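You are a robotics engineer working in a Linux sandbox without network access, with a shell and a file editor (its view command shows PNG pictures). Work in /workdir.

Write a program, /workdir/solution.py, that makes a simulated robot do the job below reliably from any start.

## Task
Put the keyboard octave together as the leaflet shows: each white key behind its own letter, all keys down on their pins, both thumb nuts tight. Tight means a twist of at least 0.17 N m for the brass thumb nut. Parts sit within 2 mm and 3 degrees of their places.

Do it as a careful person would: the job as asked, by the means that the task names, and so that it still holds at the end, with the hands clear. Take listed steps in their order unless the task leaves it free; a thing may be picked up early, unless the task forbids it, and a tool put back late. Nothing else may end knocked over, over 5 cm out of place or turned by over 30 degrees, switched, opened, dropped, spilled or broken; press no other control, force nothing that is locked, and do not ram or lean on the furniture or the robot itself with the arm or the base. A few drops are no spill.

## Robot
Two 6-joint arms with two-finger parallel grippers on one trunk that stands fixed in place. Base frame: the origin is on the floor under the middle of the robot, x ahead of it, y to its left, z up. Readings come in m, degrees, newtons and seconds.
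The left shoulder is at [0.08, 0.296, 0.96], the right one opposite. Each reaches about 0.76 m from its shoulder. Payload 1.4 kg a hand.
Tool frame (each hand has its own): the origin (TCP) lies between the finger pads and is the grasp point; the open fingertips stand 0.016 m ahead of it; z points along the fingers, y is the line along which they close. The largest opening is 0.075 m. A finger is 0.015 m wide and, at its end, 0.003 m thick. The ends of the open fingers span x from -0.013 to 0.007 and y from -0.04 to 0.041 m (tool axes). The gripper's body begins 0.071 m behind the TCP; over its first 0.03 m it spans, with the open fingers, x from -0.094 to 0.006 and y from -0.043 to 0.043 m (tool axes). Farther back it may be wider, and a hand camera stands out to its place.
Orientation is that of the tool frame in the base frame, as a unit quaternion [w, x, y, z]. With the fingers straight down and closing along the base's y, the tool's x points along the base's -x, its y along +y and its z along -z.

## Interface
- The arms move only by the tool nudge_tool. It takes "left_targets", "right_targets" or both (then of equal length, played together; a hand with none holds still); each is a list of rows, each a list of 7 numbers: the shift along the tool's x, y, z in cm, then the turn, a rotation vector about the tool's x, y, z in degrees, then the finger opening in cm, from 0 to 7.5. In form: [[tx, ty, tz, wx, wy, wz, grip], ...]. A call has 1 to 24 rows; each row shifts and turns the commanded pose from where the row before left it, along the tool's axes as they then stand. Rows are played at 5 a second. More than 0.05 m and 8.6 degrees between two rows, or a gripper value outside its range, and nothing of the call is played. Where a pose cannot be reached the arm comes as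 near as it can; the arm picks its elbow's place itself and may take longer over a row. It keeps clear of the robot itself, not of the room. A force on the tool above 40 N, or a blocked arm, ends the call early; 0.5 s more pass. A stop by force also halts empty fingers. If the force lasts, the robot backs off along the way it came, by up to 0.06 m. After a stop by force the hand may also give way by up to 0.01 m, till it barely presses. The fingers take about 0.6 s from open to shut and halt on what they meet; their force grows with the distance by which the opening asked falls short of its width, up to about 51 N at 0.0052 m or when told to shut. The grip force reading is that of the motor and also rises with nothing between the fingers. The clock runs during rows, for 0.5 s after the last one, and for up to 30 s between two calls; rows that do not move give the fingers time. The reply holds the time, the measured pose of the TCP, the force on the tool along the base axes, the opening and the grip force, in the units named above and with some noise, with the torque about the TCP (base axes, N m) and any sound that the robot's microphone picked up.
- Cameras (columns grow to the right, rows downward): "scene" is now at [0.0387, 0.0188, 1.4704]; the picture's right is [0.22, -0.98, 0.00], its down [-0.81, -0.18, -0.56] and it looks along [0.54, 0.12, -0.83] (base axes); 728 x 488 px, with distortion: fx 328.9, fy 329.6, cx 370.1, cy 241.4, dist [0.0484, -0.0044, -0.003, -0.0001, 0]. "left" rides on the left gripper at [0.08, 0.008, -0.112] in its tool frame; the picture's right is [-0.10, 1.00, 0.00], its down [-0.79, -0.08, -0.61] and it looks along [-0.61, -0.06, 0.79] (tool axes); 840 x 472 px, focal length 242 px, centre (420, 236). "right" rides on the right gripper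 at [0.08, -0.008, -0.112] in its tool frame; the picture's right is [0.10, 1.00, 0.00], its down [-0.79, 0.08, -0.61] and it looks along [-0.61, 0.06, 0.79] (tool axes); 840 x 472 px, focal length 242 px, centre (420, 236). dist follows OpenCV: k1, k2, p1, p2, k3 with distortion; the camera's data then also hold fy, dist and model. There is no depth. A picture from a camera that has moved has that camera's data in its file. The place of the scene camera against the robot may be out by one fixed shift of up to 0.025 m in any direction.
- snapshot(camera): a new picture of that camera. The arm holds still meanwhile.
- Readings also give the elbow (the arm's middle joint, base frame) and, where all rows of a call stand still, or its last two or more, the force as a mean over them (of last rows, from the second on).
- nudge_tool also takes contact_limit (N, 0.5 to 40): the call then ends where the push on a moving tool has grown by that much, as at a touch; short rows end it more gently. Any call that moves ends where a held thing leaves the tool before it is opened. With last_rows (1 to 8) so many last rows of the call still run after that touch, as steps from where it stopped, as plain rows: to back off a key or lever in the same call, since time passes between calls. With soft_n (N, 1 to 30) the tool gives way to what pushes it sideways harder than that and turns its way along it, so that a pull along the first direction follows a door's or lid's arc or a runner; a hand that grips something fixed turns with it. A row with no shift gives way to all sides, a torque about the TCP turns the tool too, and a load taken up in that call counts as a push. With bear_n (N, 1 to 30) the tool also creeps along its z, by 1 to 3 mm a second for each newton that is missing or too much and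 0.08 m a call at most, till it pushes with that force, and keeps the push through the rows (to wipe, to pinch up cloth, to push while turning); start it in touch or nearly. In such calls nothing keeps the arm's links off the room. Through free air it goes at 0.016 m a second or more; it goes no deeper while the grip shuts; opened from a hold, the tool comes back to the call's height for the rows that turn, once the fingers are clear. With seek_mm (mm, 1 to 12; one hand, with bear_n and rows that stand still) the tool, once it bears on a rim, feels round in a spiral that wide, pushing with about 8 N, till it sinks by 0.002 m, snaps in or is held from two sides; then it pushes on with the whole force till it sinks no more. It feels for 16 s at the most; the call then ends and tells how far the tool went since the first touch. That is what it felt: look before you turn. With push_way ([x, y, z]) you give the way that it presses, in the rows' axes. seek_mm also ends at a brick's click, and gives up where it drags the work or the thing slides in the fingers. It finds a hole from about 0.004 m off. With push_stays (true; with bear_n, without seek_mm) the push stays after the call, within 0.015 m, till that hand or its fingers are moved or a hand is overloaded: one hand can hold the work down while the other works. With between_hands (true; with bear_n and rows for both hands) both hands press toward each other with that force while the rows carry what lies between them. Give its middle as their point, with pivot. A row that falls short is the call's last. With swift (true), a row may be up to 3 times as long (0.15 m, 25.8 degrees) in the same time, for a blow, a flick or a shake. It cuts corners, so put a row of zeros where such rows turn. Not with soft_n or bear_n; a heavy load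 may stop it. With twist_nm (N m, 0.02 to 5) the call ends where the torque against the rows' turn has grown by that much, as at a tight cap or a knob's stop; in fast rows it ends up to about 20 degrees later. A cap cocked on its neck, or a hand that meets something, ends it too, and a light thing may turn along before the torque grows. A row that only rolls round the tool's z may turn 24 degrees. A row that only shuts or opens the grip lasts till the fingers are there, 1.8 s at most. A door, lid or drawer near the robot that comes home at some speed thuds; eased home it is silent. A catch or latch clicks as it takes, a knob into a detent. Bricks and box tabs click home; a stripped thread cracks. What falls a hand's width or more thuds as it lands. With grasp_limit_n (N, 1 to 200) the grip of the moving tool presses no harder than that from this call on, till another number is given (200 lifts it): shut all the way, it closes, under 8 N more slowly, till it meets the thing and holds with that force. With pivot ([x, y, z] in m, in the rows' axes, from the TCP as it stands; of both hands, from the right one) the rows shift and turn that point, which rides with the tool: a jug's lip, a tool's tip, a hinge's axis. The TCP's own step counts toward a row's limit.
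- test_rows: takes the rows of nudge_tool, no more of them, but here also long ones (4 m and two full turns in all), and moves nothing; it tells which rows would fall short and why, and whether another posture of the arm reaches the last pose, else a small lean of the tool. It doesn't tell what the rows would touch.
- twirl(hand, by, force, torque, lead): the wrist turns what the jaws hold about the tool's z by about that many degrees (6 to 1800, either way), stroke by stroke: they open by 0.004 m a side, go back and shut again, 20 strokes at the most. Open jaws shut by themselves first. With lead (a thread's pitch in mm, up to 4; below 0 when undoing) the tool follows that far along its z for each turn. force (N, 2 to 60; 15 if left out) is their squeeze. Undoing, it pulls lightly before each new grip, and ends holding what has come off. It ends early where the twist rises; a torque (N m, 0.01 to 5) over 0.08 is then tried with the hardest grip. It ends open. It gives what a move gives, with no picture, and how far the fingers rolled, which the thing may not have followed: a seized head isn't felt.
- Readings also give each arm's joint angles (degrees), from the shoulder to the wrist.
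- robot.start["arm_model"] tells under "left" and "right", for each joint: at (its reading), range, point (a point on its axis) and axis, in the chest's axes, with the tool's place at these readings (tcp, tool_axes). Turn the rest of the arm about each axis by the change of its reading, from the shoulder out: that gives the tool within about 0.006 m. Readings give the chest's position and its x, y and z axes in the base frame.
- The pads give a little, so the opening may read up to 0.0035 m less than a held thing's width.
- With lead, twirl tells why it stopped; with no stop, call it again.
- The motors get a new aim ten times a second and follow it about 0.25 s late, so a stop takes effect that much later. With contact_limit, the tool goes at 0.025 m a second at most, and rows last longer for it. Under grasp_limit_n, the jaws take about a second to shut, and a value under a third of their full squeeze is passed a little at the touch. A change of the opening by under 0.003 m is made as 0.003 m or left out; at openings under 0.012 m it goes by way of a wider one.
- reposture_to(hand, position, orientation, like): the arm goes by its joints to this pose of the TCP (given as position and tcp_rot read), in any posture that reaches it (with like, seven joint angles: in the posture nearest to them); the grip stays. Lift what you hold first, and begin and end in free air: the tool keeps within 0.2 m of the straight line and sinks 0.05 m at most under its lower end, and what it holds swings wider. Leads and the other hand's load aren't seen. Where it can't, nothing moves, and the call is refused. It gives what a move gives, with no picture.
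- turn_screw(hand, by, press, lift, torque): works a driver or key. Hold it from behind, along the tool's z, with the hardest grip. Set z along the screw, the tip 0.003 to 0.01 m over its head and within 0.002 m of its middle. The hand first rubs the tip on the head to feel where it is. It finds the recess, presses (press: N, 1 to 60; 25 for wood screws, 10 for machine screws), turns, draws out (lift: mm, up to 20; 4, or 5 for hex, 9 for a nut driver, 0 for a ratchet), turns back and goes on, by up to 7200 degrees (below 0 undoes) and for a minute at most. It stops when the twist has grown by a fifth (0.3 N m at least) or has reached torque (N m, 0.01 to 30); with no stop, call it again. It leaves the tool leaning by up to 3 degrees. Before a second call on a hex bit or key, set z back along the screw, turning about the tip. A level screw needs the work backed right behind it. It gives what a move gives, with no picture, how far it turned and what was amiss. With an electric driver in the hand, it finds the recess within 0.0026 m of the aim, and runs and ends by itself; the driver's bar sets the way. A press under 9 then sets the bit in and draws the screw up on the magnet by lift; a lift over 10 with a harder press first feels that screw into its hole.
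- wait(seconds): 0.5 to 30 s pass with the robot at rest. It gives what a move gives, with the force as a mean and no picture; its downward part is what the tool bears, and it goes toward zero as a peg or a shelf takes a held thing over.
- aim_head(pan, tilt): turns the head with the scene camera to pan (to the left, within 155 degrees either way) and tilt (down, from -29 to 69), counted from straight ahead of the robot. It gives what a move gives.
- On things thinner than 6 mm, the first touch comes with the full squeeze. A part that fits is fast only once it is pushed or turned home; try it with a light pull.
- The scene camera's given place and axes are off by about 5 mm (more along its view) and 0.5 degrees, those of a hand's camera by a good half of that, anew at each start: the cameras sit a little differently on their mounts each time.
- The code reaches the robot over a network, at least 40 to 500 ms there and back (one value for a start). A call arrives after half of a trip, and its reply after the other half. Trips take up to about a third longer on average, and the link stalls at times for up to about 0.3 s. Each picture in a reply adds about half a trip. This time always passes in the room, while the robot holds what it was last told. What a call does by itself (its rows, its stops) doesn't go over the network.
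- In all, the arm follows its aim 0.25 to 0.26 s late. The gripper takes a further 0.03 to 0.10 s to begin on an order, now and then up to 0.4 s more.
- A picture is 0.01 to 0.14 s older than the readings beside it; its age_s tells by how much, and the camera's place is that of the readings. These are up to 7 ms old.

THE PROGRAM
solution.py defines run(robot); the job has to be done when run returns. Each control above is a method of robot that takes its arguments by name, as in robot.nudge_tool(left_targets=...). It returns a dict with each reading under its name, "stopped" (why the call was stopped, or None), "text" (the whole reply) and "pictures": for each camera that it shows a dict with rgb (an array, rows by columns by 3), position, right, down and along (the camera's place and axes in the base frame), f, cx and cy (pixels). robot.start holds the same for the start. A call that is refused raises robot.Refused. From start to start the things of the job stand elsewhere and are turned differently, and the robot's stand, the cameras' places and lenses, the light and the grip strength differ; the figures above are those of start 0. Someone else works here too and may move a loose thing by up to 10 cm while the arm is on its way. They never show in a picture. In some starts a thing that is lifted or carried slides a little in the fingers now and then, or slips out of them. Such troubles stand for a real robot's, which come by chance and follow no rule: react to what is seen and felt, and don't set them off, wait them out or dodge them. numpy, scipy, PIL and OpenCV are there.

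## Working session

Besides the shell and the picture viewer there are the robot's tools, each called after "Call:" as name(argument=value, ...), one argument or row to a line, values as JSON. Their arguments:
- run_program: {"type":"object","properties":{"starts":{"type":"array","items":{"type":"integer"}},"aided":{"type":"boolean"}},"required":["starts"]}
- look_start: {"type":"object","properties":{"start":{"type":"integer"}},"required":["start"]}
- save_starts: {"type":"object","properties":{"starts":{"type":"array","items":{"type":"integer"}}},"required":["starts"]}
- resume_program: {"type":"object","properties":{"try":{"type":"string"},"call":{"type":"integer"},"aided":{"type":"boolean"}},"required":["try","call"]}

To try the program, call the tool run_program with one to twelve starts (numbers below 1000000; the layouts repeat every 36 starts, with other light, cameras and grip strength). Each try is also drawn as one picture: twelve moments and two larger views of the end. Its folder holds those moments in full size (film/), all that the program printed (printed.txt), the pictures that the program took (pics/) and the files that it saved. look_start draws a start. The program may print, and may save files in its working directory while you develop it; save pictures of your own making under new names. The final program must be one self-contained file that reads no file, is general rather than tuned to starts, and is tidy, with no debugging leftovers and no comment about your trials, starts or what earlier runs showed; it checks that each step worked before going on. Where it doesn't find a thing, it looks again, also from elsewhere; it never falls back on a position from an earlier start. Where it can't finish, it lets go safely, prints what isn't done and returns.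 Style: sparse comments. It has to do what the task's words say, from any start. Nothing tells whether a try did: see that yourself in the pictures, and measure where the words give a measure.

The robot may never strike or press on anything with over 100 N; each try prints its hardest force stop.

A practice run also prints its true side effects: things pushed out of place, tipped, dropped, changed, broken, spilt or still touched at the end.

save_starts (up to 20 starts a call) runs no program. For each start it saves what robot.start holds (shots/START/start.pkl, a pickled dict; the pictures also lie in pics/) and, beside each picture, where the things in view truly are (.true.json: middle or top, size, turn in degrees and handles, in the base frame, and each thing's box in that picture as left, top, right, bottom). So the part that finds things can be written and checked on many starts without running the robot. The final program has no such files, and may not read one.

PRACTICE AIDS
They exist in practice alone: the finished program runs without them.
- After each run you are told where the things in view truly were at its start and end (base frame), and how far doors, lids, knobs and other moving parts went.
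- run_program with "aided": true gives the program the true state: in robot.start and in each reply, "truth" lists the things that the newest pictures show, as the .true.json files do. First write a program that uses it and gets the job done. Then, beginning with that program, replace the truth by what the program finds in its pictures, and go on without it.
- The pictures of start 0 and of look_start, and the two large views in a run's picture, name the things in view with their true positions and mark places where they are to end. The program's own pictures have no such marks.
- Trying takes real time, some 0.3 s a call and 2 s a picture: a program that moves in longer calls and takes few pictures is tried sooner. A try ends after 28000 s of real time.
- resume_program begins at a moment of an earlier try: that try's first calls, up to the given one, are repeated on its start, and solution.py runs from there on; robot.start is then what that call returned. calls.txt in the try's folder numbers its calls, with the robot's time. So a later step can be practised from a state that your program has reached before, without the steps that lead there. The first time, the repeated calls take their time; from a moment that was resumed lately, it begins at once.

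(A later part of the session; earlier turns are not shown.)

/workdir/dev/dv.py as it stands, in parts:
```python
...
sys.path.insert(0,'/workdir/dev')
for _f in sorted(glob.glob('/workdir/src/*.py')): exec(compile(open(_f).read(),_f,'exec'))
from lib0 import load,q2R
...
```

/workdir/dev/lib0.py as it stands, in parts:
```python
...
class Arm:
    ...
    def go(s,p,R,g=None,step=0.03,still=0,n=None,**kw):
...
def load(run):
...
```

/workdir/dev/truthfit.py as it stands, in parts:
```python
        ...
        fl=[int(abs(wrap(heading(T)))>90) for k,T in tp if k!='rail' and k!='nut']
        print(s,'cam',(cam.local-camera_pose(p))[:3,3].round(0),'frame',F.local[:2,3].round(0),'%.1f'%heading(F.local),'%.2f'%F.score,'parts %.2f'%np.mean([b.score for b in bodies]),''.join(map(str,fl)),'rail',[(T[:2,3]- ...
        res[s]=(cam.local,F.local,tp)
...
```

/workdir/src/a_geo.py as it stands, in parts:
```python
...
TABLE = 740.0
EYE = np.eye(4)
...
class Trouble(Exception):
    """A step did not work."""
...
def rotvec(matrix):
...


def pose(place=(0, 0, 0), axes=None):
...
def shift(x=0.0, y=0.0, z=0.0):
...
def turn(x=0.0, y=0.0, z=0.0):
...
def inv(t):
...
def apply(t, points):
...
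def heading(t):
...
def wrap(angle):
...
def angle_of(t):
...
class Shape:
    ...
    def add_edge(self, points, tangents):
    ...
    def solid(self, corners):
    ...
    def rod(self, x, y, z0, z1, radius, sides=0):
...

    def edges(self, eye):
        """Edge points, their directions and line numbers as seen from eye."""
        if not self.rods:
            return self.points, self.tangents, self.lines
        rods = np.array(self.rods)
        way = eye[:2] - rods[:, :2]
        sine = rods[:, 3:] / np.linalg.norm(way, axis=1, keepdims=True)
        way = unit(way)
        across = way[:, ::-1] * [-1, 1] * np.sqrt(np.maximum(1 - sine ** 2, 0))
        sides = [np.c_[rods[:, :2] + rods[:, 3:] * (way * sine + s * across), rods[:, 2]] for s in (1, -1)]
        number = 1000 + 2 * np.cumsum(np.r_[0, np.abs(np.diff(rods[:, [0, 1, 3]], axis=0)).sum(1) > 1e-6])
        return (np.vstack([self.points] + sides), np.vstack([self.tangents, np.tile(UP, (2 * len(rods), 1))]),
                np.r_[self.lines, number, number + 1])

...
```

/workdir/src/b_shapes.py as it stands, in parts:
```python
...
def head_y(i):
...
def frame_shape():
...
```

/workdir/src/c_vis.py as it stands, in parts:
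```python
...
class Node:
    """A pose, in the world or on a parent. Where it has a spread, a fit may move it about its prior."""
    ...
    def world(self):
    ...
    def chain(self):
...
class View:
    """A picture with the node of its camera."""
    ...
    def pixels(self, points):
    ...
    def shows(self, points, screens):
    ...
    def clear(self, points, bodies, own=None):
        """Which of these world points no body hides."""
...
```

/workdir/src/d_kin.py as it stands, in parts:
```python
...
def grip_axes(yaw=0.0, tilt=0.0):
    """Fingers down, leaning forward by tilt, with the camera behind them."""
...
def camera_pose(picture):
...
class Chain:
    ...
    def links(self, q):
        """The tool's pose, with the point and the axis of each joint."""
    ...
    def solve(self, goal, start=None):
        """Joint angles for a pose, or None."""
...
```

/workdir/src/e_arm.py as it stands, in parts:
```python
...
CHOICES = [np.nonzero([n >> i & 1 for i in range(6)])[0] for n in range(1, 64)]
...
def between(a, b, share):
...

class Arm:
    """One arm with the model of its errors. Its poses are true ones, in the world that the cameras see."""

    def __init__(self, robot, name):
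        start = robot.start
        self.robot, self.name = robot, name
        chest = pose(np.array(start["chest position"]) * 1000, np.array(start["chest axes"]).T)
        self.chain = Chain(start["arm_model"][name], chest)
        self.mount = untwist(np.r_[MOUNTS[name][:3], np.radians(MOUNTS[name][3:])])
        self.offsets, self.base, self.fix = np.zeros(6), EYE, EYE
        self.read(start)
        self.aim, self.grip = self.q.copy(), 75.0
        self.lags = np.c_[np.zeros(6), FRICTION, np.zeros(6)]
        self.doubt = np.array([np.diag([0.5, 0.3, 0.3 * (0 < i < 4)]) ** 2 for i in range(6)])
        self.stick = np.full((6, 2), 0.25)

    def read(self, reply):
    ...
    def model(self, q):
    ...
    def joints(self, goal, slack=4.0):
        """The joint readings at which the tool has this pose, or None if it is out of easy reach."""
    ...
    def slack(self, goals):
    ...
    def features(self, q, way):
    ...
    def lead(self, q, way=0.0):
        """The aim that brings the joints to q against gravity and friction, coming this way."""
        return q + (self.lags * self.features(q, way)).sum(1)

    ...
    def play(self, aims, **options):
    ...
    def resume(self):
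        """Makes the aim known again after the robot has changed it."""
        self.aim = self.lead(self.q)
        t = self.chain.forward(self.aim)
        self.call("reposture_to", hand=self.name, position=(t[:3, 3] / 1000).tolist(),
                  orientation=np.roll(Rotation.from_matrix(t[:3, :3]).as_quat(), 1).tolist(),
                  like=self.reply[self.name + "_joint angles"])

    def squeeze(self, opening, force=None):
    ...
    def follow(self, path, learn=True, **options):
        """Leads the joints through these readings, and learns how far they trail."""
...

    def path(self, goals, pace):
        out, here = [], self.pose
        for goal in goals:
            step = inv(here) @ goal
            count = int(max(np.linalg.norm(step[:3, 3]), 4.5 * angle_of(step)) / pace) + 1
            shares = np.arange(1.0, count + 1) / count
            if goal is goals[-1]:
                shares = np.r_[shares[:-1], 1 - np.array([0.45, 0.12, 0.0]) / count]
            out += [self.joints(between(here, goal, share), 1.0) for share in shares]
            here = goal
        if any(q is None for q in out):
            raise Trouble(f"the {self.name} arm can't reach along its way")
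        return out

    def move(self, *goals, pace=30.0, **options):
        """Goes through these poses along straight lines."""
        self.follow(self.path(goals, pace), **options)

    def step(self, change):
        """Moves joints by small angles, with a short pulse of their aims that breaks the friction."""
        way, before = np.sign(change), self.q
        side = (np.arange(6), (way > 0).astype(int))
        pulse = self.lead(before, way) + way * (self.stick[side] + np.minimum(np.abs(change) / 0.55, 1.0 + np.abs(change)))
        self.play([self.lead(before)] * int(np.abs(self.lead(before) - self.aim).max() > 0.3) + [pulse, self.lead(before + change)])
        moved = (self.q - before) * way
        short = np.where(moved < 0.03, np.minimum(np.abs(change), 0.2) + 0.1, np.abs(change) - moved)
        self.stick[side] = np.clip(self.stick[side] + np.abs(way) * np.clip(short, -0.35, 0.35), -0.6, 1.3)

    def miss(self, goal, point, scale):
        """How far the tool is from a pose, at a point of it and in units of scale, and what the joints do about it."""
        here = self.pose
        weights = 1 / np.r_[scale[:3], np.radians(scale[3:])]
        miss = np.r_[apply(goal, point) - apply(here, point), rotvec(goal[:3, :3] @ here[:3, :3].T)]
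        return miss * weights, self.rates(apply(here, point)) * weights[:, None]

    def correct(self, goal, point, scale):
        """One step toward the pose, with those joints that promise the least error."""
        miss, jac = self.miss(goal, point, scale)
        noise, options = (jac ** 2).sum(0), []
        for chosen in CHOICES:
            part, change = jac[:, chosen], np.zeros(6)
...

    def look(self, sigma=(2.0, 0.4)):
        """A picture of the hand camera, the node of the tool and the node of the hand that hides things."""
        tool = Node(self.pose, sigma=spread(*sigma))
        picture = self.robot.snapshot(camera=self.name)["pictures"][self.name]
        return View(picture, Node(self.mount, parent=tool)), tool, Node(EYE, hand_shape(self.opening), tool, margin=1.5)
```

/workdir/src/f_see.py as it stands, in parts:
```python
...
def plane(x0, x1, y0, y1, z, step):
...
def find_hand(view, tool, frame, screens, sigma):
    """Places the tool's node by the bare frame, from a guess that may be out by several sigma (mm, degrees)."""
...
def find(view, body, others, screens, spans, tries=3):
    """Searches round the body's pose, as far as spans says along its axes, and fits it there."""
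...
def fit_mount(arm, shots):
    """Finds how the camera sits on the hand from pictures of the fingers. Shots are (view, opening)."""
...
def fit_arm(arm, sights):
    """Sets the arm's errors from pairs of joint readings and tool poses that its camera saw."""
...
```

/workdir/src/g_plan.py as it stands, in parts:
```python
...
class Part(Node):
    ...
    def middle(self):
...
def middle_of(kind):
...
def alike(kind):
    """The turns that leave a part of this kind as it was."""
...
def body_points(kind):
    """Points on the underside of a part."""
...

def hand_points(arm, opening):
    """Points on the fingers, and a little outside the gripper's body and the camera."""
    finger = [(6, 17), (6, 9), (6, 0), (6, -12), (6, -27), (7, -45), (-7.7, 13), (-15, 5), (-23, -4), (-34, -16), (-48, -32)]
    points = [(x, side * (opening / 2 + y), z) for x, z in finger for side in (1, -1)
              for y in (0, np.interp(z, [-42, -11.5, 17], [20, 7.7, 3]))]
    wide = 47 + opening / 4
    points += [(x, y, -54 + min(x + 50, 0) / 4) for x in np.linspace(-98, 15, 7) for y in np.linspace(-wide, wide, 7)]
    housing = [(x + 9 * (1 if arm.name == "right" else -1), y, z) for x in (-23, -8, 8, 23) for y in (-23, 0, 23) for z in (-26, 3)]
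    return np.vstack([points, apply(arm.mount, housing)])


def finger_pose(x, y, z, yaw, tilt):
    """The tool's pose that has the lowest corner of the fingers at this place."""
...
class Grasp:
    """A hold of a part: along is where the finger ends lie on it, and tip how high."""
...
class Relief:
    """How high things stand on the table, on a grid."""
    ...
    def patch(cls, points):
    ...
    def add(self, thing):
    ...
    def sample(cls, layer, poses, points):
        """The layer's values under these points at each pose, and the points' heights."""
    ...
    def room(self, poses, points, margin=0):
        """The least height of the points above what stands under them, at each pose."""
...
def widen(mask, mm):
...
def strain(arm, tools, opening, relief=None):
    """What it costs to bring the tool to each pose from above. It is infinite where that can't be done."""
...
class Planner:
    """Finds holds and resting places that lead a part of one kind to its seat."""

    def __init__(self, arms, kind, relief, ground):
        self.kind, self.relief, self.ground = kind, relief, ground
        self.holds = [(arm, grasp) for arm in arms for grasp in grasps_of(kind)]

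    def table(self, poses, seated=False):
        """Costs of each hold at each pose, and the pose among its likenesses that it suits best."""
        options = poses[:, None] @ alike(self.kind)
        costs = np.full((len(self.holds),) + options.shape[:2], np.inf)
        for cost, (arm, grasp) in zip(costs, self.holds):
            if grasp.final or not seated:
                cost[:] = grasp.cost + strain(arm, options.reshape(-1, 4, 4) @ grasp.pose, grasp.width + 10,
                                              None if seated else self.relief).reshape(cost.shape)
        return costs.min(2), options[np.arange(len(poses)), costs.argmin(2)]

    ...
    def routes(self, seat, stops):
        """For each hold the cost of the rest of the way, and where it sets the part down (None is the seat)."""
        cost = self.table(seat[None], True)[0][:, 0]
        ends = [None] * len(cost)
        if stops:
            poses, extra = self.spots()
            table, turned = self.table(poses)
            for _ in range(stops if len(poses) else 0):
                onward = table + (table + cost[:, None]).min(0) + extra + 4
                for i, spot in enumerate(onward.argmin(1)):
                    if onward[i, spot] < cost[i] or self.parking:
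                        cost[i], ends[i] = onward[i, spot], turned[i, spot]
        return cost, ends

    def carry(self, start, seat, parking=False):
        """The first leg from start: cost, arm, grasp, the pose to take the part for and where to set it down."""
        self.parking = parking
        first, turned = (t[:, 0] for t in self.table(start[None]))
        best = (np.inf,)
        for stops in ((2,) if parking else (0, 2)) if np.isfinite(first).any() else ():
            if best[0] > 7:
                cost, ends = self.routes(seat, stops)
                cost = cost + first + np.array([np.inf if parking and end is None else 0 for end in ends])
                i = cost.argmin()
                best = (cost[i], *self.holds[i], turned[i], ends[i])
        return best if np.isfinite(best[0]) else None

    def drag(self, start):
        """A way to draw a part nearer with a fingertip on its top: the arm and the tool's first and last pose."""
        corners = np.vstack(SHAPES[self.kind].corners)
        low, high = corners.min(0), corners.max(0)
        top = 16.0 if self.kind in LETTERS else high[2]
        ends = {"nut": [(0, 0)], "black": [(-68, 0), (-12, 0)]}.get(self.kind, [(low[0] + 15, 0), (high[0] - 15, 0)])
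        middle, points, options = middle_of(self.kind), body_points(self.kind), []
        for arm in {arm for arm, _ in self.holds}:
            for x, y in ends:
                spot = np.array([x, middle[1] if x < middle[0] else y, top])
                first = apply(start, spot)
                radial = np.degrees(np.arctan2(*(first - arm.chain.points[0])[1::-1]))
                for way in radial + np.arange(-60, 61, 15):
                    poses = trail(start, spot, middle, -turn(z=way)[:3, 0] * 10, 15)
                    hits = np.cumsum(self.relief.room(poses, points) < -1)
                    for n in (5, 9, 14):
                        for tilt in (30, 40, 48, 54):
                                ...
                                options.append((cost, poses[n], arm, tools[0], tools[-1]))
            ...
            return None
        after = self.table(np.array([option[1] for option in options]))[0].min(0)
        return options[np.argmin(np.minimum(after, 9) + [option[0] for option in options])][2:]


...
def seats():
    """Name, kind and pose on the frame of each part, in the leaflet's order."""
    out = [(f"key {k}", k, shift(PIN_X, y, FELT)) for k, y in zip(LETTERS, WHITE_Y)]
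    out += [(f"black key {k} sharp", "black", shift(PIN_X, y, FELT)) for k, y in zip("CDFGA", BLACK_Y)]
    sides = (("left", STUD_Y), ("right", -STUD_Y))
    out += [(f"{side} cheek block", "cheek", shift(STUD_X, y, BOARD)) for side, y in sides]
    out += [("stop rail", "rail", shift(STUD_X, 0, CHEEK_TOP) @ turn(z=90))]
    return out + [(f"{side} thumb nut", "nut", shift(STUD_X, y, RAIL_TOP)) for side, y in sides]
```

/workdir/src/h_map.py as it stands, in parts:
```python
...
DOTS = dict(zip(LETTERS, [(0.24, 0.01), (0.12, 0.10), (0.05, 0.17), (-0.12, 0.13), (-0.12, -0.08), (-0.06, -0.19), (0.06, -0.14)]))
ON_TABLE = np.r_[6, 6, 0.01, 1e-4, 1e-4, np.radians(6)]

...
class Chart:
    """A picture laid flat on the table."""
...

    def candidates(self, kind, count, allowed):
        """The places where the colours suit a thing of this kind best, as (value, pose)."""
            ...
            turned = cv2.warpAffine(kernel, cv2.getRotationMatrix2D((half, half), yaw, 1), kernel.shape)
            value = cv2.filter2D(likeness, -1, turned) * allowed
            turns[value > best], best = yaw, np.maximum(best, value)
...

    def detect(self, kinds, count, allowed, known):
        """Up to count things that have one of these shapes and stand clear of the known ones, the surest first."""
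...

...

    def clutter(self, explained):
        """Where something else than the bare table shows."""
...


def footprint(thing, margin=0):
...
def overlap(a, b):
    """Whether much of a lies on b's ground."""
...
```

```bash
cd /workdir && python3 - <<'E'
def sub(p,a,b,n=1):
    p='/workdir/src/'+p; s=open(p).read(); assert a in s,(p,a); open(p,'w').write(s.replace(a,b,n))
# shapes
sub('a_geo.py','''    def edges(self, eye):''','''    def join(self, other, place):
        for line in np.unique(other.lines):
            self.add_edge(apply(place, other.points[other.lines == line]), other.tangents[other.lines == line] @ place[:3, :3].T)
        for corners in other.corners:
            self.solid(apply(place, corners))
        self.rods += [(*apply(place, rod[:3]), rod[3]) for rod in other.rods]

    def edges(self, eye):''')
# arm
sub('e_arm.py','''        self.aim, self.grip = self.q.copy(), 75.0
''','''        self.aim, self.grip, self.load = self.q.copy(), 75.0, np.zeros(6)
''')
sub('e_arm.py','return q + (self.lags * self.features(q, way)).sum(1)','return q + self.load + (self.lags * self.features(q, way)).sum(1)')
sub('e_arm.py','''        self.aim = self.lead(self.q)
        t =''','''        self.load = np.zeros(6)
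        self.aim = self.lead(self.q)
        t =''')
s=open('/workdir/src/e_arm.py').read()
i=s.index('    def path(self'); j=s.index('    def step(self')
s=s[:i]+'''    def path(self, goals, pace):
        out, here = [], self.pose
        for goal in goals:
            out += [self.joints(between(here, goal, share), 1.0) for share in paces(here, goal, pace, goal is goals[-1])]
            here = goal
        if any(q is None for q in out):
            raise Trouble(f"the {self.name} arm can't reach along its way")
        return out

    def move(self, *goals, pace=30.0, **options):
        """Goes through these poses along straight lines."""
        self.follow(self.path(goals, pace), **options)

    def swing(self, *stops, pace=34.0):
        """Goes through these joint readings, easing into each."""
        path = [self.q]
        for q in stops:
            first = path[-1]
            path += [first + (q - first) * share for share in paces(self.model(first), self.model(q), pace, True)]
        self.follow(path[1:])

    def haul(self, goal, pace=8.0):
        """Goes to a pose against a load, and then lets the joints go slack."""
        path = self.path([goal], pace)
        for q in path + path[-1:]:
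            self.follow([q], learn=False)
            self.load = np.clip(self.load + 0.6 * (q - self.q), -9, 9)
        self.relax()

    def relax(self):
        self.load = np.zeros(6)
        self.play([self.lead(self.q)] * 2)

    def arc(self, point):
        """How a point of the tool moves for each degree of the shoulder."""
        return self.rates(apply(self.pose, point))[:3, 1]

    def dip(self, point, floor):
        """Brings a point of the tool to a height with the shoulder alone, so that it keeps to a known arc."""
        q = self.q.copy()
        for _ in range(3):
            q[1] += (floor - apply(self.pose, point)[2]) / self.arc(point)[2]
            self.follow(np.linspace(self.q, q, 5)[1:], learn=False)
            if apply(self.pose, point)[2] < floor + 1.0:
                return True
        return False

    def lower(self, goal, point, spare=1.0, push=9.0):
        """Goes down to a pose, and aims deeper by up to push while a point of the tool stays above it."""
        extra = 0.0
        while True:
            self.move(shift(z=-extra) @ goal, pace=5.0, learn=False)
            short = (apply(self.pose, point) - apply(goal, point))[2]
            if short < spare or extra >= push:
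                return short < spare
            extra = min(extra + max(short, 2.0), push)

'''+s[j:]
s=s.replace('''class Arm:''','''def paces(a, b, pace, ease):
    """Shares of the way between two poses, one for each row."""
    step = inv(a) @ b
    count = int(max(np.linalg.norm(step[:3, 3]), 4.5 * angle_of(step)) / pace) + 1
    return np.r_[np.arange(1.0, count), count - np.array([0.45, 0.12, 0.0] if ease else [0.0])] / count


class Arm:''')
i=s.index('    def miss(self'); j=s.index('    def look(self')
s=s[:i]+'''    def miss(self, goal, point, scale, glide=False):
        """How far a point of the tool is from its goal in units of scale, and what the joints do about it.

        With glide, the level part is what will be left after a dip."""
        here, weights = self.pose, np.diag(1 / np.r_[scale[:3], np.radians(scale[3:])])
        miss = np.r_[apply(goal, point) - apply(here, point), rotvec(goal[:3, :3] @ here[:3, :3].T)]
        rates = self.rates(apply(here, point))
        if glide:
            weights[:2, 2] = -np.diag(weights)[:2] * rates[:2, 1] / rates[2, 1]
        return weights @ miss, weights @ rates

    def correct(self, miss, jac):
        """One step against a miss, with those joints that promise the least error."""
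        noise, options = (jac ** 2).sum(0), []
        for chosen in CHOICES:
            part, change = jac[:, chosen], np.zeros(6)
            change[chosen] = np.linalg.solve(part.T @ part + np.diag(noise[chosen]) * 0.02, part.T @ miss)
            cost = ((miss - jac @ change) ** 2).sum() + noise[chosen] @ (0.05 ** 2 + (0.15 * change[chosen]) ** 2)
            options.append((cost, change))
        change = min(options, key=lambda option: option[0])[1]
        self.step(change * min(1.0, 1.5 / np.abs(change).max()))

    def settle(self, goal, point, scale, glide=False, tries=12):
        """Steps till a point of the tool is within scale (mm and degrees, world axes) of its goal."""
        for _ in range(tries):
            miss, jac = self.miss(goal, point, scale, glide)
            if np.abs(miss).max() < 1:
                break
            self.correct(miss, jac)
        self.stick = 0.25 + 0.8 * (self.stick - 0.25)

'''+s[j:]
open('/workdir/src/e_arm.py','w').write(s)
# planner
sub('g_plan.py','''def hand_points(''','''def hull_points(kind):
    """Points on all sides of a part."""
    return np.vstack([body_points(kind), np.vstack(SHAPES[kind].corners)])


def hand_points(''')
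sub('g_plan.py','''    def __init__(self, arms, kind, relief, ground):
        self.kind, self.relief, self.ground = kind, relief, ground''','''    def __init__(self, arms, kind, relief, ground, parking=False):
        self.kind, self.relief, self.ground, self.parking = kind, relief, ground, parking''')
sub('g_plan.py','''    def carry(self, start, seat, parking=False):''','''    def carry(self, start, seat):''')
sub('g_plan.py','''        self.parking = parking
        first''','''        first''')
sub('g_plan.py','for stops in ((2,) if parking else (0, 2))','for stops in ((2,) if self.parking else (0, 2))')
sub('g_plan.py','np.inf if parking and end is None','np.inf if self.parking and end is None')
# chart
s=open('/workdir/src/h_map.py').read()
i=s.index('    def detect(self'); j=s.index('    def clutter(self')
s=s[:i]+'''    def detect(self, kinds, count, odds, known):
        """Up to count things that have one of these shapes and stand clear of the known ones, the surest first."""
        found, out = [], []
        options = [(value, kind, place) for kind in kinds for value, place in self.candidates(kind, count + 3, odds)]
        for value, kind, place in sorted(options, key=lambda option: -option[0]):
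            if len(kinds) == 1 or not any(overlap(Part(kind, place), other) for other in found):
                for part in [Part(kind, place)] + [Part(kind, place @ reversal(kind))] * (kind == "black"):
                    part.sigma = ON_TABLE
                    find(self.view, part, known, self.screens, [(6, 1), (3, 1), (0, 0), (0, 0), (0, 0), (3, 1.5)], 1)
                    part.merit, part.sigma = value * part.score ** 2 * min(1.0, part.seen / 8), None
                    found.append(part)
        for part in sorted(found, key=lambda item: -item.merit):
            if len(out) < count and part.merit > 0.08 and not any(overlap(part, other) for other in out + known):
                out.append(part)
        return out

    def front_edge(self, frame):
        """Where the table ends before the frame, along the frame's x."""
        xs = np.arange(-110.0, -420.0, -1.0)
        points = apply(frame.world, [[(x, y, 0) for y in range(-330, 331, 6)] for x in xs])
        colours = np.log(np.maximum(self.view.colours(self.view.pixels(points)), 0) + 6)
        steps = np.percentile(np.linalg.norm(colours[6:] - colours[:-6], axis=2), 35, axis=1)
        first = np.argmax(steps > 0.16)
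        return xs[3 + first + steps[first:first + 5].argmax()]

'''+s[j:]
s=s.replace('count, allowed)','count, odds)').replace('* allowed','* odds')
s=s.replace(s[s.index('DOTS = '):s.index('ON_TABLE')],'HUES = dict(zip(LETTERS, (-4, 32, 75, 148, 200, 250, 290)))\n')
s+='''

def reversal(kind):
    return shift(*2 * middle_of(kind)) @ turn(z=180)


def hue_misses(view, key, letters):
    """By how many degrees the hue of a white key's dot differs from the hue of each letter."""
    y = head_y(LETTERS.index(key.kind))
    spots = (plane(-4, 4, -4, 4, 16, 2) + (DOT_X, y, 0), plane(-92, -82, -4, 4, 16, 2) + (0, y, 0))
    dot, white = (np.log(np.maximum(view.colours(view.pixels(apply(key.world, s))).mean(0), 0) + 6) for s in spots)
    red, green, blue = dot - white
    return np.abs(wrap(np.degrees(np.arctan2(green - blue, red - green)) - np.array([HUES[k] for k in letters])))


def name_keys(view, keys, letters):
    """Gives the white keys those of these letters that suit their dots best."""
    misses = np.array([hue_misses(view, key, letters) for key in keys]).reshape(-1, len(letters))
    pairs = zip(*linear_sum_assignment(np.minimum(misses, 70) ** 2))
    return [Part(letters[j], keys[i].local) for i, j in pairs if misses[i, j] < 60]


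class Bench:
    """What is known of the things on the table."""

    def __init__(self):
        self.frame = self.leaflet = self.table = self.ground = self.clutter = None
        self.todo, self.loose, self.doubts, self.head_fix = seats(), [], [], EYE

    def things(self, without=None):
        return [thing for thing in self.loose + [self.frame, self.leaflet] if thing not in (without, None)]

    def relief(self, without=None, extra=()):
        return Relief(self.things(without) + list(extra), self.clutter)

    def missing(self):
        kinds = [kind for _, kind, _ in self.todo]
        for part in self.loose:
            kinds.remove(part.kind)
        return kinds

    def mount(self, part):
        """Counts the next part of the leaflet as fitted."""
        _, kind, seat = self.todo.pop(0)
        self.frame.shape.join(SHAPES[kind], seat)
        self.loose = [other for other in self.loose if other is not part]

    def find_frame(self, chart):
        if len(self.todo) == len(seats()):
            found = chart.detect(["frame"], 1, 1.0, [])
            if found:
                self.frame, self.frame.shape = found[0], frame_shape()
            return bool(found)
        last, self.frame.sigma = self.frame.local, ON_TABLE
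        for reach, step, angle in ((4, 2, 0), (108, 4, 30)):
            self.frame.local = last
            find(chart.view, self.frame, [], chart.screens, [(reach, step)] * 2 + [(0, 0)] * 3 + [(angle, 3)])
            if self.frame.score > 0.6:
                break
        else:
            self.frame.local = last
        self.frame.sigma = None
        return self.frame.score > 0.6

    def level(self, view, things):
        """Finds the height and the lean of the scene camera from things of known size."""
        given = inv(self.head_fix) @ view.camera.world
        head = Node(pose(given[:3, 3]), sigma=np.r_[0.01, 0.01, 20, np.radians([0.5, 0.5, 0.001])])
        head.local = self.head_fix @ head.prior
        view.camera = Node(inv(head.prior) @ given, parent=head)
        for thing in things:
            thing.prior, thing.sigma = thing.local, ON_TABLE * [5, 5, 1, 1, 1, 1]
        fit([(view, things, [])], (3, 2, 2, 1.5))
        for thing in things:
            thing.sigma = None
        self.head_fix, view.camera = head.local @ inv(head.prior), Node(view.camera.world)

    def find_table(self, chart):
        """The table as far as its front edge and the leaflet show it."""
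        local = apply(inv(self.frame.world), Chart.GRID)
        self.table = local[..., 0] > chart.front_edge(self.frame)
        for value, place in chart.candidates("leaflet", 1, (local[..., 0] > 90) & (np.abs(local[..., 1]) < 400)):
            if value > 0.3:
                self.leaflet = Part("leaflet", place)
                self.table &= chart.view.clear(Chart.GRID.reshape(-1, 3), [self.leaflet]).reshape(Relief.SIZE)

    def find_parts(self, chart):
        """Adds what the chart shows of the missing parts."""
        away = np.linalg.norm(Chart.GRID - self.frame.world[:3, 3], axis=2)
        odds = np.exp(-(away / 700) ** 4) * self.table * ~footprint(self.frame)
        for place in self.doubts:
            odds *= np.where(np.linalg.norm(Chart.GRID - place, axis=2) < 20, 0.5, 1)
        missing = self.missing()
        letters = [kind for kind in missing if kind in LETTERS]
        if letters:
            self.loose += name_keys(chart.view, chart.detect("CDE", len(letters), odds, self.things()), letters)
        for kind in ("black", "rail", "cheek", "nut"):
            if kind in missing:
                self.loose += chart.detect([kind], missing.count(kind), odds, self.things())

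    def find_ground(self, chart):
        """Where other things stand, and where a part may be set down."""
        corners = np.vstack([apply(t.world, np.vstack(t.shape.corners)) for t in self.things(self.leaflet)])
        explained = widen(Relief.patch(corners), 24)
        ground = Relief.patch(np.vstack([corners, corners - 150 * self.frame.world[:3, 0]]))
        self.ground = ground & ~widen(~self.table, 4)
        self.clutter = (chart.clutter(explained | widen(~self.table, 10)) & ~self.ground) * 60.0
'''
open('/workdir/src/h_map.py','w').write(s)
E
cat > src/j_job.py <<'E'


# ---------------------------------------------------------------- the job

TIP = np.array([6.0, 0.0, 17.0])
PARKED = np.array([80.0, 20.0, 100.0, 62.0, 90.0, 0.0])
OUTLOOKS = [(-30, 0, 150, 0, 15, 75), (-50, 40, 130, -25, 25, 30), (-60, -40, 130, 25, 5, 75), (-20, 20, 125, -10, 35, 14),
            (-70, 0, 170, 40, 10, 50), (-50, 0, 130, -40, 10, 75)]
IN_HAND = np.r_[2.0, 0.5, 2.0, np.radians([0.5, 2.0, 0.5])]
DETOURS = [(0, 0), (0, 0), (0.8, 0), (-0.8, 0), (0, 0.8), (0, -0.8), (1.1, 1.1), (-1.1, -1.1), (1.1, -1.1), (-1.1, 1.1)]


class Mislaid(Trouble):
    """A thing is not where it was thought to be."""


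def fitting(kind):
    """The part's first hole, a point at its other end, the heights at which these meet something,
    and the height at which the fingers let go."""
    if kind == "cheek":
        return (0, 0, 0), (DOWEL_X - STUD_X, 0, 0), STUD_TOP - BOARD, 20.0, 8.0
    if kind == "rail":
        return (-STUD_Y, 0, 0), (STUD_Y, 0, 0), STUD_TOP - CHEEK_TOP, STUD_TOP - CHEEK_TOP, 3.0
    if kind == "nut":
        return (0, 0, 0), (0, 0, 0), STUD_TOP - RAIL_TOP, 0.0, 0.0
    return (0, 0, 0), (-75 if kind == "black" else -120, 0, 0), PIN_TOP - FELT, 16.0, 6.8 if kind == "F" else 0.5


class Hand(Arm):
    """An arm at work on the bench."""

    def __init__(self, robot, name, bench):
        super().__init__(robot, name)
        self.bench, self.held, self.grasp, self.parked, self.frame_fix = bench, None, None, False, EYE

    def points(self):
        out = hand_points(self, max(self.opening, self.grip))
        return out if self.held is None else np.vstack([out, apply(self.held.local, hull_points(self.held.kind))])

    def travel(self, goal):
        """Goes to a pose or to joint readings, raised by the shoulder as far as it takes to clear everything."""
        end = goal if goal.ndim == 1 else self.joints(goal, 1.0)
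        if end is None:
            raise Trouble(f"the {self.name} arm can't reach its goal")
        relief, points, lift = self.bench.relief(), self.points(), np.zeros(6)
        way = np.linspace(self.q, end, 30)
        while lift[1] > -24 and relief.room(np.array([self.model(q + lift) for q in way]), points, 2).min() < 10:
            lift[1] -= 1.5
        self.parked = False
        self.swing(*([way[0] + lift, end + lift, end] if lift.any() else [end]))
        self.check_hold()

    def park(self):
        if not self.parked:
            end = PARKED * [1 if self.name == "left" else -1, 1, 1, 1, 1, 1]
            self.swing(self.q - [0, np.clip((980 - self.pose[2, 3]) / 8, 0, 22), 0, 0, 0, 0], end)
            self.parked = True

    def widest(self, goal, openings):
        """The first of these openings at which the hand has room at a pose."""
        relief = self.bench.relief(self.target)
        return next((o for o in openings if relief.room(goal[None], hand_points(self, o + 3))[0] > 0), openings[-1])

    def calibrate(self):
        """Learns the errors of the arm and its camera from pictures of the fingers and the bare frame."""
        frame, shots, sights = self.bench.frame, [], []
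        centre = frame.world[:3, 3]
        bearing = np.degrees(np.arctan2(*(centre - self.chain.points[0])[1::-1]))
        for x, y, z, yaw, tilt, opening in OUTLOOKS:
            goals = (shift(*centre) @ turn(z=0.6 * bearing) @ shift(x - back, y, z) @ grip_axes(yaw, tilt) for back in range(0, 300, 20))
            end = next((q for q in map(self.joints, goals) if q is not None), None)
            if end is not None:
                self.grip, self.parked = opening, False
                self.swing(end)
                shots.append((*self.look((20, 4)), self.q, self.opening))
        if len(shots) < 4:
            raise Trouble("the frame is out of reach")
        fit_mount(self, [(shot[0], shot[4]) for shot in shots])
        for view, tool, hand, q, _ in shots:
            tool.local = tool.prior = self.model(q)
            find_hand(view, tool, frame, [hand], (17, 3.2) if len(sights) < 2 else (5, 1.2))
            fit([(view, [frame], [hand])], (2, 1.5, 1.5))
            if frame.score > 0.7:
                sights.append((q, tool.local))
                misses = fit_arm(self, sights)
        self.park()
        if len(sights) < 4 or np.abs(misses).max() > 6:
            raise Mislaid(f"the {self.name} camera doesn't make out the frame")

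    def locate(self, part, reach):
        """Looks at a part on the table and ties the arm's model to it."""
        view, tool, hand = self.look()
        tool.sigma, expected, others, found = None, part.middle, self.bench.things(part), []
        spans = [(reach, 1.25)] * 2 + [(0, 0)] * 3 + [(0.6 * reach * (part.kind != "nut"), 1.2)]
        for flip in [EYE] + [reversal(part.kind)] * (part.kind == "black" and reach > 5):
            seen = Part(part.kind, part.local @ flip)
            seen.sigma = np.r_[8, 8, 0.3 * reach + 1, np.radians([0.4, 0.4, 8])]
            find(view, seen, [], [hand] + [o for o in others if o is self.bench.frame], spans)
            found.append(seen)
        seen = max(found, key=lambda item: item.score)
        if seen.score < 0.6 or seen.seen < 12:
            self.bench.doubts.append(expected)
            raise Mislaid(f"the {describe(part.kind)} is not where it was")
        error = expected - seen.middle
        self.fix, part.local = shift(*error) @ self.fix, shift(*error) @ seen.local
        if part.kind in LETTERS and view.shows(apply(seen.world, [(DOT_X, 0, 17)]), [hand])[0]:
            if LETTERS[hue_misses(view, seen, LETTERS).argmin()] != part.kind:
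                raise Mislaid(f"the {describe(part.kind)} has another key's dot")
        return seen is found[0]

    def pick(self, part, grasp):
        """Takes a part from the table. It is False if the part turns out to lie the other way round."""
        goal, self.fix, self.target = part.world @ grasp.pose, EYE, part
        self.grip = self.widest(shift(z=35) @ goal, [60, 45, grasp.width + 12])
        self.travel(shift(z=40) @ goal)
        if not self.locate(part, 15):
            return False
        self.grip = self.widest(part.world @ grasp.pose, grasp.width + np.array([20, 15, 10]))
        self.move(shift(z=max(16, 32 - grasp.tip)) @ part.world @ grasp.pose, pace=15)
        self.locate(part, 4)
        goal = part.world @ grasp.pose
        self.move(shift(z=12) @ goal, goal, pace=8)
        self.settle(goal, TIP, (2, 1.5, 0.9, 1.5, 1.5, 1.5), tries=6)
        self.squeeze(0)
        x, _, z = (inv(self.pose @ inv(grasp.pose)) @ part.world)[:3, 3]
        self.bench.loose.remove(part)
        self.held, self.grasp = Part(part.kind, inv(grasp.pose) @ shift(x, 0, z)), grasp
        self.check_hold()
        self.move(shift(z=30) @ self.pose, pace=12)
        view, tool, hand = self.look()
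        tool.sigma = None
        self.find_held(view, tool, hand, 6)
        return True

    def check_hold(self):
        if self.held is not None and abs(self.opening + 1 - self.grasp.width) > 3:
            kind, self.held = self.held.kind, None
            raise Mislaid(f"the {describe(kind)} is not between the fingers")

    def find_held(self, view, tool, hand, reach):
        """Finds how the part lies in the fingers."""
        self.check_hold()
        held, sigma, last = self.held, tool.sigma, self.held.local
        held.parent, held.sigma, tool.sigma = tool, IN_HAND, None
        for span in (reach, 22):
            held.local = last
            find(view, held, [], [hand], [(span, 1.25), (0, 0), (0.6 * span, 1.5), (0, 0), (span, 2), (0, 0)])
            if held.score > 0.6:
                break
        tool.sigma = sigma
        if held.score < 0.45:
            held.local = last
            raise Trouble(f"the {describe(held.kind)} can't be made out in the fingers")

    def let_go(self):
        self.relax()
        self.squeeze(self.grasp.width + 5)
        self.held = None
        self.move(shift(z=36) @ self.pose, pace=10)

    def set_down(self, place):
        kind = self.held.kind
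        self.travel(shift(z=35) @ place @ inv(self.held.local))
        view, tool, hand = self.look()
        self.find_held(view, tool, hand, 5)
        local = self.held.local
        self.move(shift(z=12) @ place @ inv(local), pace=10)
        self.settle(shift(z=12) @ place @ inv(local), apply(local, middle_of(kind)), (2, 2, 3, 1, 1, 1), tries=5)
        self.move(shift(z=-4) @ place @ inv(local), pace=5, learn=False)
        lying = self.pose @ local
        self.bench.loose.append(Part(kind, shift(*lying[:2, 3], TABLE) @ turn(z=heading(lying))))
        self.let_go()

    def drag(self, part, first, last):
        """Draws a part nearer with the shut fingers on its top."""
        self.grip, self.fix, self.target = 50, EYE, part
        spot = apply(inv(part.world) @ first, TIP)
        self.travel(shift(z=30) @ first)
        self.locate(part, 15)
        first = shift(*apply(part.world, spot) - apply(first, TIP)) @ first
        self.squeeze(0)
        self.move(shift(z=6) @ first, pace=10)
        self.settle(shift(z=6) @ first, TIP, (2, 2, 2, 3, 3, 3), tries=5)
        self.move(shift(z=-8) @ first, pace=6, learn=False)
        self.follow([self.joints(shift(z=-8) @ between(first, last, s), 0.0) for s in paces(first, last, 10, True)], learn=False)
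        self.move(shift(z=35) @ self.pose, pace=12)

    def sight(self, wide=False, extra=()):
        """Looks at the frame and what is held, and ties the arm's model to the frame."""
        view, tool, hand = self.look((4.0, 0.8) if wide else (2.0, 0.4))
        frame, bodies = self.bench.frame, list(extra)
        if self.held is not None:
            self.find_held(view, tool, hand, 5 if wide else 2.5)
            bodies.append(self.held)
        if wide:
            seen = Node(frame.world, frame.shape, sigma=np.r_[3, 3, 3, np.radians([0.5, 0.5, 1])])
            find(view, seen, [], bodies + [hand], [(7.5, 1.25), (7.5, 1.25), (4, 2), (0, 0), (0, 0), (1.2, 1.2)])
            tool.local = tool.prior = frame.world @ inv(seen.world) @ tool.local
        fit([(view, [frame] + bodies, [hand])], (2.5, 1.5, 1.5))
        if frame.score < 0.55:
            raise Mislaid("the frame is not where it was")
        self.frame_fix = self.fix = tool.local @ inv(self.pose) @ self.fix
        return view, hand

    def align(self, place, point, scale, glide):
        """Brings a point of the held part to where it is when the part has this pose."""
        for turn_number in range(5):
            goal, at = place @ inv(self.held.local), apply(self.held.local, point)
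            miss = self.miss(goal, at, scale, glide)[0]
            if np.abs(miss).max() < 1.3:
                return
            if np.abs(self.miss(goal, at, (3, 3, 3, 2, 2, 2))[0]).max() > 1:
                self.move(goal, pace=6, learn=False)
            self.settle(goal, at, scale, glide)
            self.sight()

    def height(self, point, seat):
        return apply(inv(seat) @ self.pose @ self.held.local, point)[2]

    def thread(self, seat):
        """Gets the held part's first hole over its pin."""
        kind = self.held.kind
        hole, _, meets, _, _ = fitting(kind)
        lean = shift(*hole) @ turn(y=-2.2 * (kind == "rail")) @ shift(*np.negative(hole))
        self.fix = self.frame_fix
        self.travel(seat @ shift(z=meets + 14) @ lean @ inv(self.held.local))
        self.sight(wide=True)
        for x, y in DETOURS:
            arc = self.arc(apply(self.held.local, hole))
            hover = shift(*arc * 3 / arc[2]) @ seat @ shift(x, y, meets) @ lean
            self.align(hover, hole, (0.35, 0.35, 1.0, 1.0, 1.0, 0.6), True)
            self.dip(apply(self.held.local, hole), seat[2, 3] + meets - 3)
            self.sight()
            if self.height(hole, seat) < meets - 1.6 or kind == "nut":
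                return
            self.move(shift(z=1) @ hover @ inv(self.held.local), pace=5, learn=False)
            self.sight()
        raise Trouble(f"the {describe(kind)} doesn't go onto its pin")

    def seat(self, seat):
        """Lines the threaded part up and lowers it."""
        kind = self.held.kind
        hole, end, _, meets, rest = fitting(kind)
        about = lambda t: shift(*hole) @ t @ shift(*np.negative(hole))
        length = np.linalg.norm(np.subtract(end, hole))
        for detour in (0, 0, 0.6, -0.6, 1.2, -1.2, 1.8, -1.8):
            aside = about(turn(z=np.degrees(detour / length)))
            lean = shift(z=-7.5) @ about(turn(y=-2.2)) if kind == "rail" else EYE
            self.align(seat @ shift(z=meets + 2.5) @ aside @ lean, hole, (1.2, 0.9, 1.3, 1.0, 0.8, np.degrees(0.45 / length)), False)
            self.lower(seat @ shift(z=rest) @ aside @ inv(self.held.local), apply(self.held.local, hole))
            self.sight()
            if max(self.height(hole, seat), self.height(end, seat)) < max(rest + 3, 7.5):
                return
        raise Trouble(f"the {describe(kind)} doesn't go down")

    def inspect(self, kind, seat):
        """The pose of a fitted part against its seat."""
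        part = Part(kind, seat)
        part.sigma = np.r_[1, 1, 4, np.radians([1, 3, 1])]
        view, hand = self.sight(extra=[Node(seat, part.shape, margin=3.0, weight=0.0)])
        find(view, part, [self.bench.frame], [hand], [(0, 0), (0, 0), (10, 1), (0, 0), (5, 1), (0, 0)])
        if part.score < 0.5:
            raise Mislaid(f"the {describe(kind)} is not on its seat")
        return inv(seat) @ part.world

    def press(self, place, tilt):
        """Pushes down on a spot with the shut fingers."""
        goal = place @ finger_pose(0, 0, 0, 0, tilt)
        self.squeeze(0)
        self.move(shift(z=16) @ goal, pace=12)
        self.settle(shift(z=16) @ goal, TIP, (2, 1, 2, 3, 3, 3), tries=6)
        self.move(shift(z=-16) @ goal, pace=5, learn=False)
        self.move(shift(z=36) @ goal, pace=12)

    def insert(self, seat):
        kind, grasp = self.held.kind, self.grasp
        hole, end = fitting(kind)[:2]
        self.thread(seat)
        self.seat(seat)
        self.let_go()
        for attempt in range(4):
            self.squeeze(60)
            lying = self.inspect(kind, seat)
            heights = apply(lying, [hole, end])[:, 2]
            if heights.max() < 1.3:
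                return
            spot = np.add(hole, np.subtract(end, hole) * (0.3 if heights[0] > heights[1] else 0.6))
            self.press(seat @ shift(*spot[:2], np.vstack(SHAPES[kind].corners)[:, 2].max()), grasp.tilt)
        raise Trouble(f"the {describe(kind)} stays up")

    def pull_frame(self, goal):
        """Slides the bare frame to a pose, holding it by two of its front pins."""
        frame, self.fix = self.bench.frame, self.frame_fix
        grasp = pinch(self, [frame.world, goal])[1]
        self.grip = 62
        self.travel(shift(z=45) @ frame.world @ grasp.pose)
        self.sight(wide=True)
        self.move(shift(z=14) @ frame.world @ grasp.pose, pace=10)
        self.sight()
        self.move(frame.world @ grasp.pose, pace=6)
        self.settle(frame.world @ grasp.pose, TIP, (1.5, 1.5, 0.8, 2, 2, 1.5))
        self.squeeze(0)
        if abs(self.opening + 1 - grasp.width) < 3:
            self.haul(goal @ inv(frame.world) @ self.pose)
        self.squeeze(62)
        self.move(shift(z=45) @ self.pose, pace=12)


def pinch(arm, places):
    """The cost and the grasp with which an arm holds the frame best at all these places."""
    grasps = [Grasp(-48.5, FELT + 1.8, tilt, 50.6) for tilt in range(8, 50, 4)]
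    return min(((strain(arm, np.array(places) @ g.pose, g.width).max() + g.cost, g) for g in grasps), key=lambda item: item[0])


def describe(kind):
    return {"black": "black key", "cheek": "cheek block", "rail": "stop rail", "nut": "thumb nut"}.get(kind, f"key {kind}")


class Job:
    def __init__(self, robot):
        self.robot, self.bench = robot, Bench()
        self.hands = [Hand(robot, name, self.bench) for name in ("left", "right")]

    def only(self, hand):
        for other in self.hands:
            if other is not hand:
                other.park()
        return hand

    def scene(self):
        picture = self.robot.snapshot(camera="scene")["pictures"]["scene"]
        return View(picture, Node(self.bench.head_fix @ camera_pose(picture)))

    def survey(self):
        """Finds the frame and the parts anew."""
        bench, (pan, tilt) = self.bench, self.robot.start["head pan, tilt"]
        self.only(None)
        bench.loose = []
        for aside in (0, 15, -15):
            if aside:
                self.robot.aim_head(pan=pan + aside, tilt=tilt)
            chart = Chart(self.scene())
            if not bench.find_frame(chart):
                continue
            first = bench.table is None
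            if first:
                bench.level(chart.view, [bench.frame])
                bench.find_table(chart)
            bench.find_parts(chart)
            if first:
                bench.level(chart.view, bench.things(bench.leaflet))
                bench.find_table(chart)
                bench.find_ground(chart)
            if not bench.missing():
                break
        if aside:
            self.robot.aim_head(pan=pan, tilt=tilt)
        if bench.table is None:
            raise Trouble("the frame is not to be seen")

    def calibrate(self, hand):
        before = self.bench.frame.world
        self.only(hand).calibrate()
        if not self.bench.find_frame(Chart(self.scene())) or np.linalg.norm((self.bench.frame.world - before)[:3, 3]) > 4:
            raise Mislaid("the frame has been moved")
        return True

    def carry(self, part, leg, seat):
        """Does one leg of a part's way. It is True once the part is fitted."""
        _, hand, grasp, part.local, place = leg
        if not self.only(hand).pick(part, grasp):
            return False
        if place is not None:
            hand.set_down(place)
            return False
        options = seat @ alike(part.kind)
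        seat = options[strain(hand, options @ grasp.pose, grasp.width).argmin()]
        if part.kind == "nut":
            hand.screw(seat)
        else:
            hand.insert(seat)
        self.bench.mount(part)
        return True

    def fit_next(self):
        bench = self.bench
        _, kind, seat = bench.todo[0]
        seat, legs = bench.frame.world @ seat, []
        parts = sorted((part for part in bench.loose if part.kind == kind), key=lambda part: part.middle[0])
        if not parts:
            raise Mislaid(f"no {describe(kind)} is to be seen")
        planners = [Planner(self.hands, kind, bench.relief(part), bench.ground) for part in parts]
        for part, planner in zip(parts, planners):
            leg = planner.carry(part.world, seat)
            legs += [(part, leg)] if leg else []
            if leg and leg[0] < 4:
                break
        if legs:
            return self.carry(*min(legs, key=lambda item: item[1][0]), seat)
        for part, planner in zip(parts, planners):
            way = planner.drag(part.world)
            if way:
                self.only(way[0]).drag(part, *way[1:])
                self.survey()
                return False
        raise Trouble(f"the {describe(kind)} is out of reach")

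    def fetch_frame(self):
        """Clears a lane and draws the frame within easy reach of both arms."""
        bench, options = self.bench, []
        here = bench.frame.world
        for x in np.r_[np.arange(450.0, here[0, 3] - 15, 6.0), here[0, 3]]:
            goal = Part("frame", shift(x - here[0, 3]) @ here)
            lane = widen(Relief.patch(np.vstack([apply(t, goal.shape.corners[0]) for t in (here, goal.world)])), 6)
            blockers = [p for p in bench.loose if x < here[0, 3] and Relief.sample(lane, p.world[None], hull_points(p.kind))[0].any()]
            if x == here[0, 3] or bench.table[footprint(goal)].all():
                options.append((((x - 440) / 25) ** 2 + 2 * len(blockers), goal, lane, blockers))
        for _, goal, lane, blockers in sorted(options, key=lambda option: option[0]):
            for part in sorted(blockers, key=lambda item: item.kind != "rail")[:1]:
                seat = next(seat for _, kind, seat in bench.todo if kind == part.kind)
                planner = Planner(self.hands, part.kind, bench.relief(part, [goal]), bench.ground & ~widen(lane, 6), True)
                leg = planner.carry(part.world, goal.world @ seat, bench.relief(part))
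                if leg:
                    return self.carry(part, leg, None)
            if not blockers:
                if goal.world[0, 3] == here[0, 3]:
                    return True
                self.only(min(self.hands, key=lambda hand: pinch(hand, [here, goal.world])[0])).pull_frame(goal.world)
                self.survey()
                return bench.frame.world[0, 3] < goal.world[0, 3] + 12

    def recover(self):
        for hand in self.hands:
            if hand.held is not None:
                hand.put_back()
            elif not hand.parked:
                hand.squeeze(max(hand.grip, hand.opening + 6))
                hand.move(shift(z=40) @ hand.pose, pace=12)
        self.survey()

    def persist(self, step, *arguments):
        """Repeats a step till it is done, and looks round again after each trouble."""
        troubles = 0
        for _ in range(16):
            try:
                if step(*arguments):
                    return
            except Trouble as trouble:
                troubles += 1
                if troubles > 5:
                    raise
                print(f"Looking again: {trouble}.")
                self.recover()
        raise Trouble("a step doesn't come to an end")

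    def prepare(self):
        self.survey()
        for hand in self.hands:
            self.persist(self.calibrate, hand)
        self.persist(self.fetch_frame)

    def assemble(self):
        while self.bench.todo:
            self.persist(self.fit_next)
        self.only(None)
E
python3 - <<'E'
def sub(p,a,b,n=1):
    p='/workdir/src/'+p; s=open(p).read(); assert a in s,(p,a); open(p,'w').write(s.replace(a,b,n))
sub('g_plan.py','def carry(self, start, seat):','def carry(self, start, seat, relief=None):')
sub('g_plan.py','self.table(start[None]))','self.table(start[None], relief or self.relief))')
sub('g_plan.py','def table(self, poses, seated=False):','def table(self, poses, relief):')
sub('g_plan.py','Costs of each hold at each pose, and the pose among its likenesses that it suits best.','Costs of each hold at each pose, and the likeness of the pose that it suits best. The seat has no relief.')
sub('g_plan.py','if grasp.final or not seated:','if grasp.final or relief:')
sub('g_plan.py','''grasp.width + 10,
                                              None if seated else self.relief).reshape''','''grasp.width + 10, relief).reshape''')
sub('g_plan.py','self.table(seat[None], True)','self.table(seat[None], None)')
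sub('g_plan.py','self.table(poses)','self.table(poses, self.relief)')
sub('g_plan.py','for option in options]))[0]','for option in options]), self.relief)[0]')
sub('j_job.py','self.held, self.grasp, self.parked, self.frame_fix = bench, None, None, False, EYE','self.parked, self.frame_fix = bench, False, EYE\n        self.target = self.held = self.grasp = None')
E
python3 - <<'E'
import pickle
st=pickle.load(open('/workdir/shots/0/start.pkl','rb')); print(list(st)); print(st['arm_model']['left']['range'], st['arm_model']['left']['axis'])
E
OMP_NUM_THREADS=1 python3 -c "
exec(open('dev/dv.py').read())
st=pickle.load(open('/workdir/shots/0/start.pkl','rb'))
class R: start=st
for n,sg in (('left',1),('right',-1)):
    a=Arm(R,n); q=PARKED*[sg,1,1,1,1,1]; t,p,_=a.chain.links(q); print(t[:3].round(2),p.round(), a.chain.slack(q))
"
```

```text
['stopped', 'text', 't', 'left_position', 'left_tcp_rot', 'left_force', 'left_moment', 'left_opening', 'left_grip_force', 'left_joint angles', 'left_elbow', 'right_position', 'right_tcp_rot', 'right_force', 'right_moment', 'right_opening', 'right_grip_force', 'right_joint angles', 'right_elbow', 'chest position', 'chest axes', 'head pan, tilt', 'pictures', 'arm_model']
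[[-148.0, 173.0], [-88.0, 118.0], [0.0, 0.0], [2.0, 175.0], [-88.0, 88.0], [2.0, 178.0], [-118.0, 118.0]] [[0.0, 0.0, -1.0], [0.1826, 0.9832, 0.0], [0.0, 0.0, 0.0], [0.1826, 0.9832, 0.0], [0.1826, 0.9832, 0.0], [0.9832, -0.1826, 0.0046], [-0.0065, -0.0095, 0.9999]]
[[ -0.17   0.98  -0.01 112.1 ]
 [  0.98   0.17   0.03   4.68]
 [  0.03   0.    -1.   898.88]] [[  60.  300.  919.]
 [  63.  280.  960.]
 [  79.  192. 1208.]
 [ 121.  -47. 1137.]
 [ 121.  -44. 1063.]
 [ 121.  -43. 1028.]] 26.0
[[  -0.17    0.98   -0.01  112.11]
 [   0.98    0.17    0.03 -595.35]
 [   0.03    0.     -1.    898.84]] [[  60. -300.  919.]
 [  64. -319.  960.]
 [  79. -408. 1208.]
 [ 121. -647. 1137.]
 [ 121. -644. 1064.]
 [ 121. -643. 1028.]] 26.0
```

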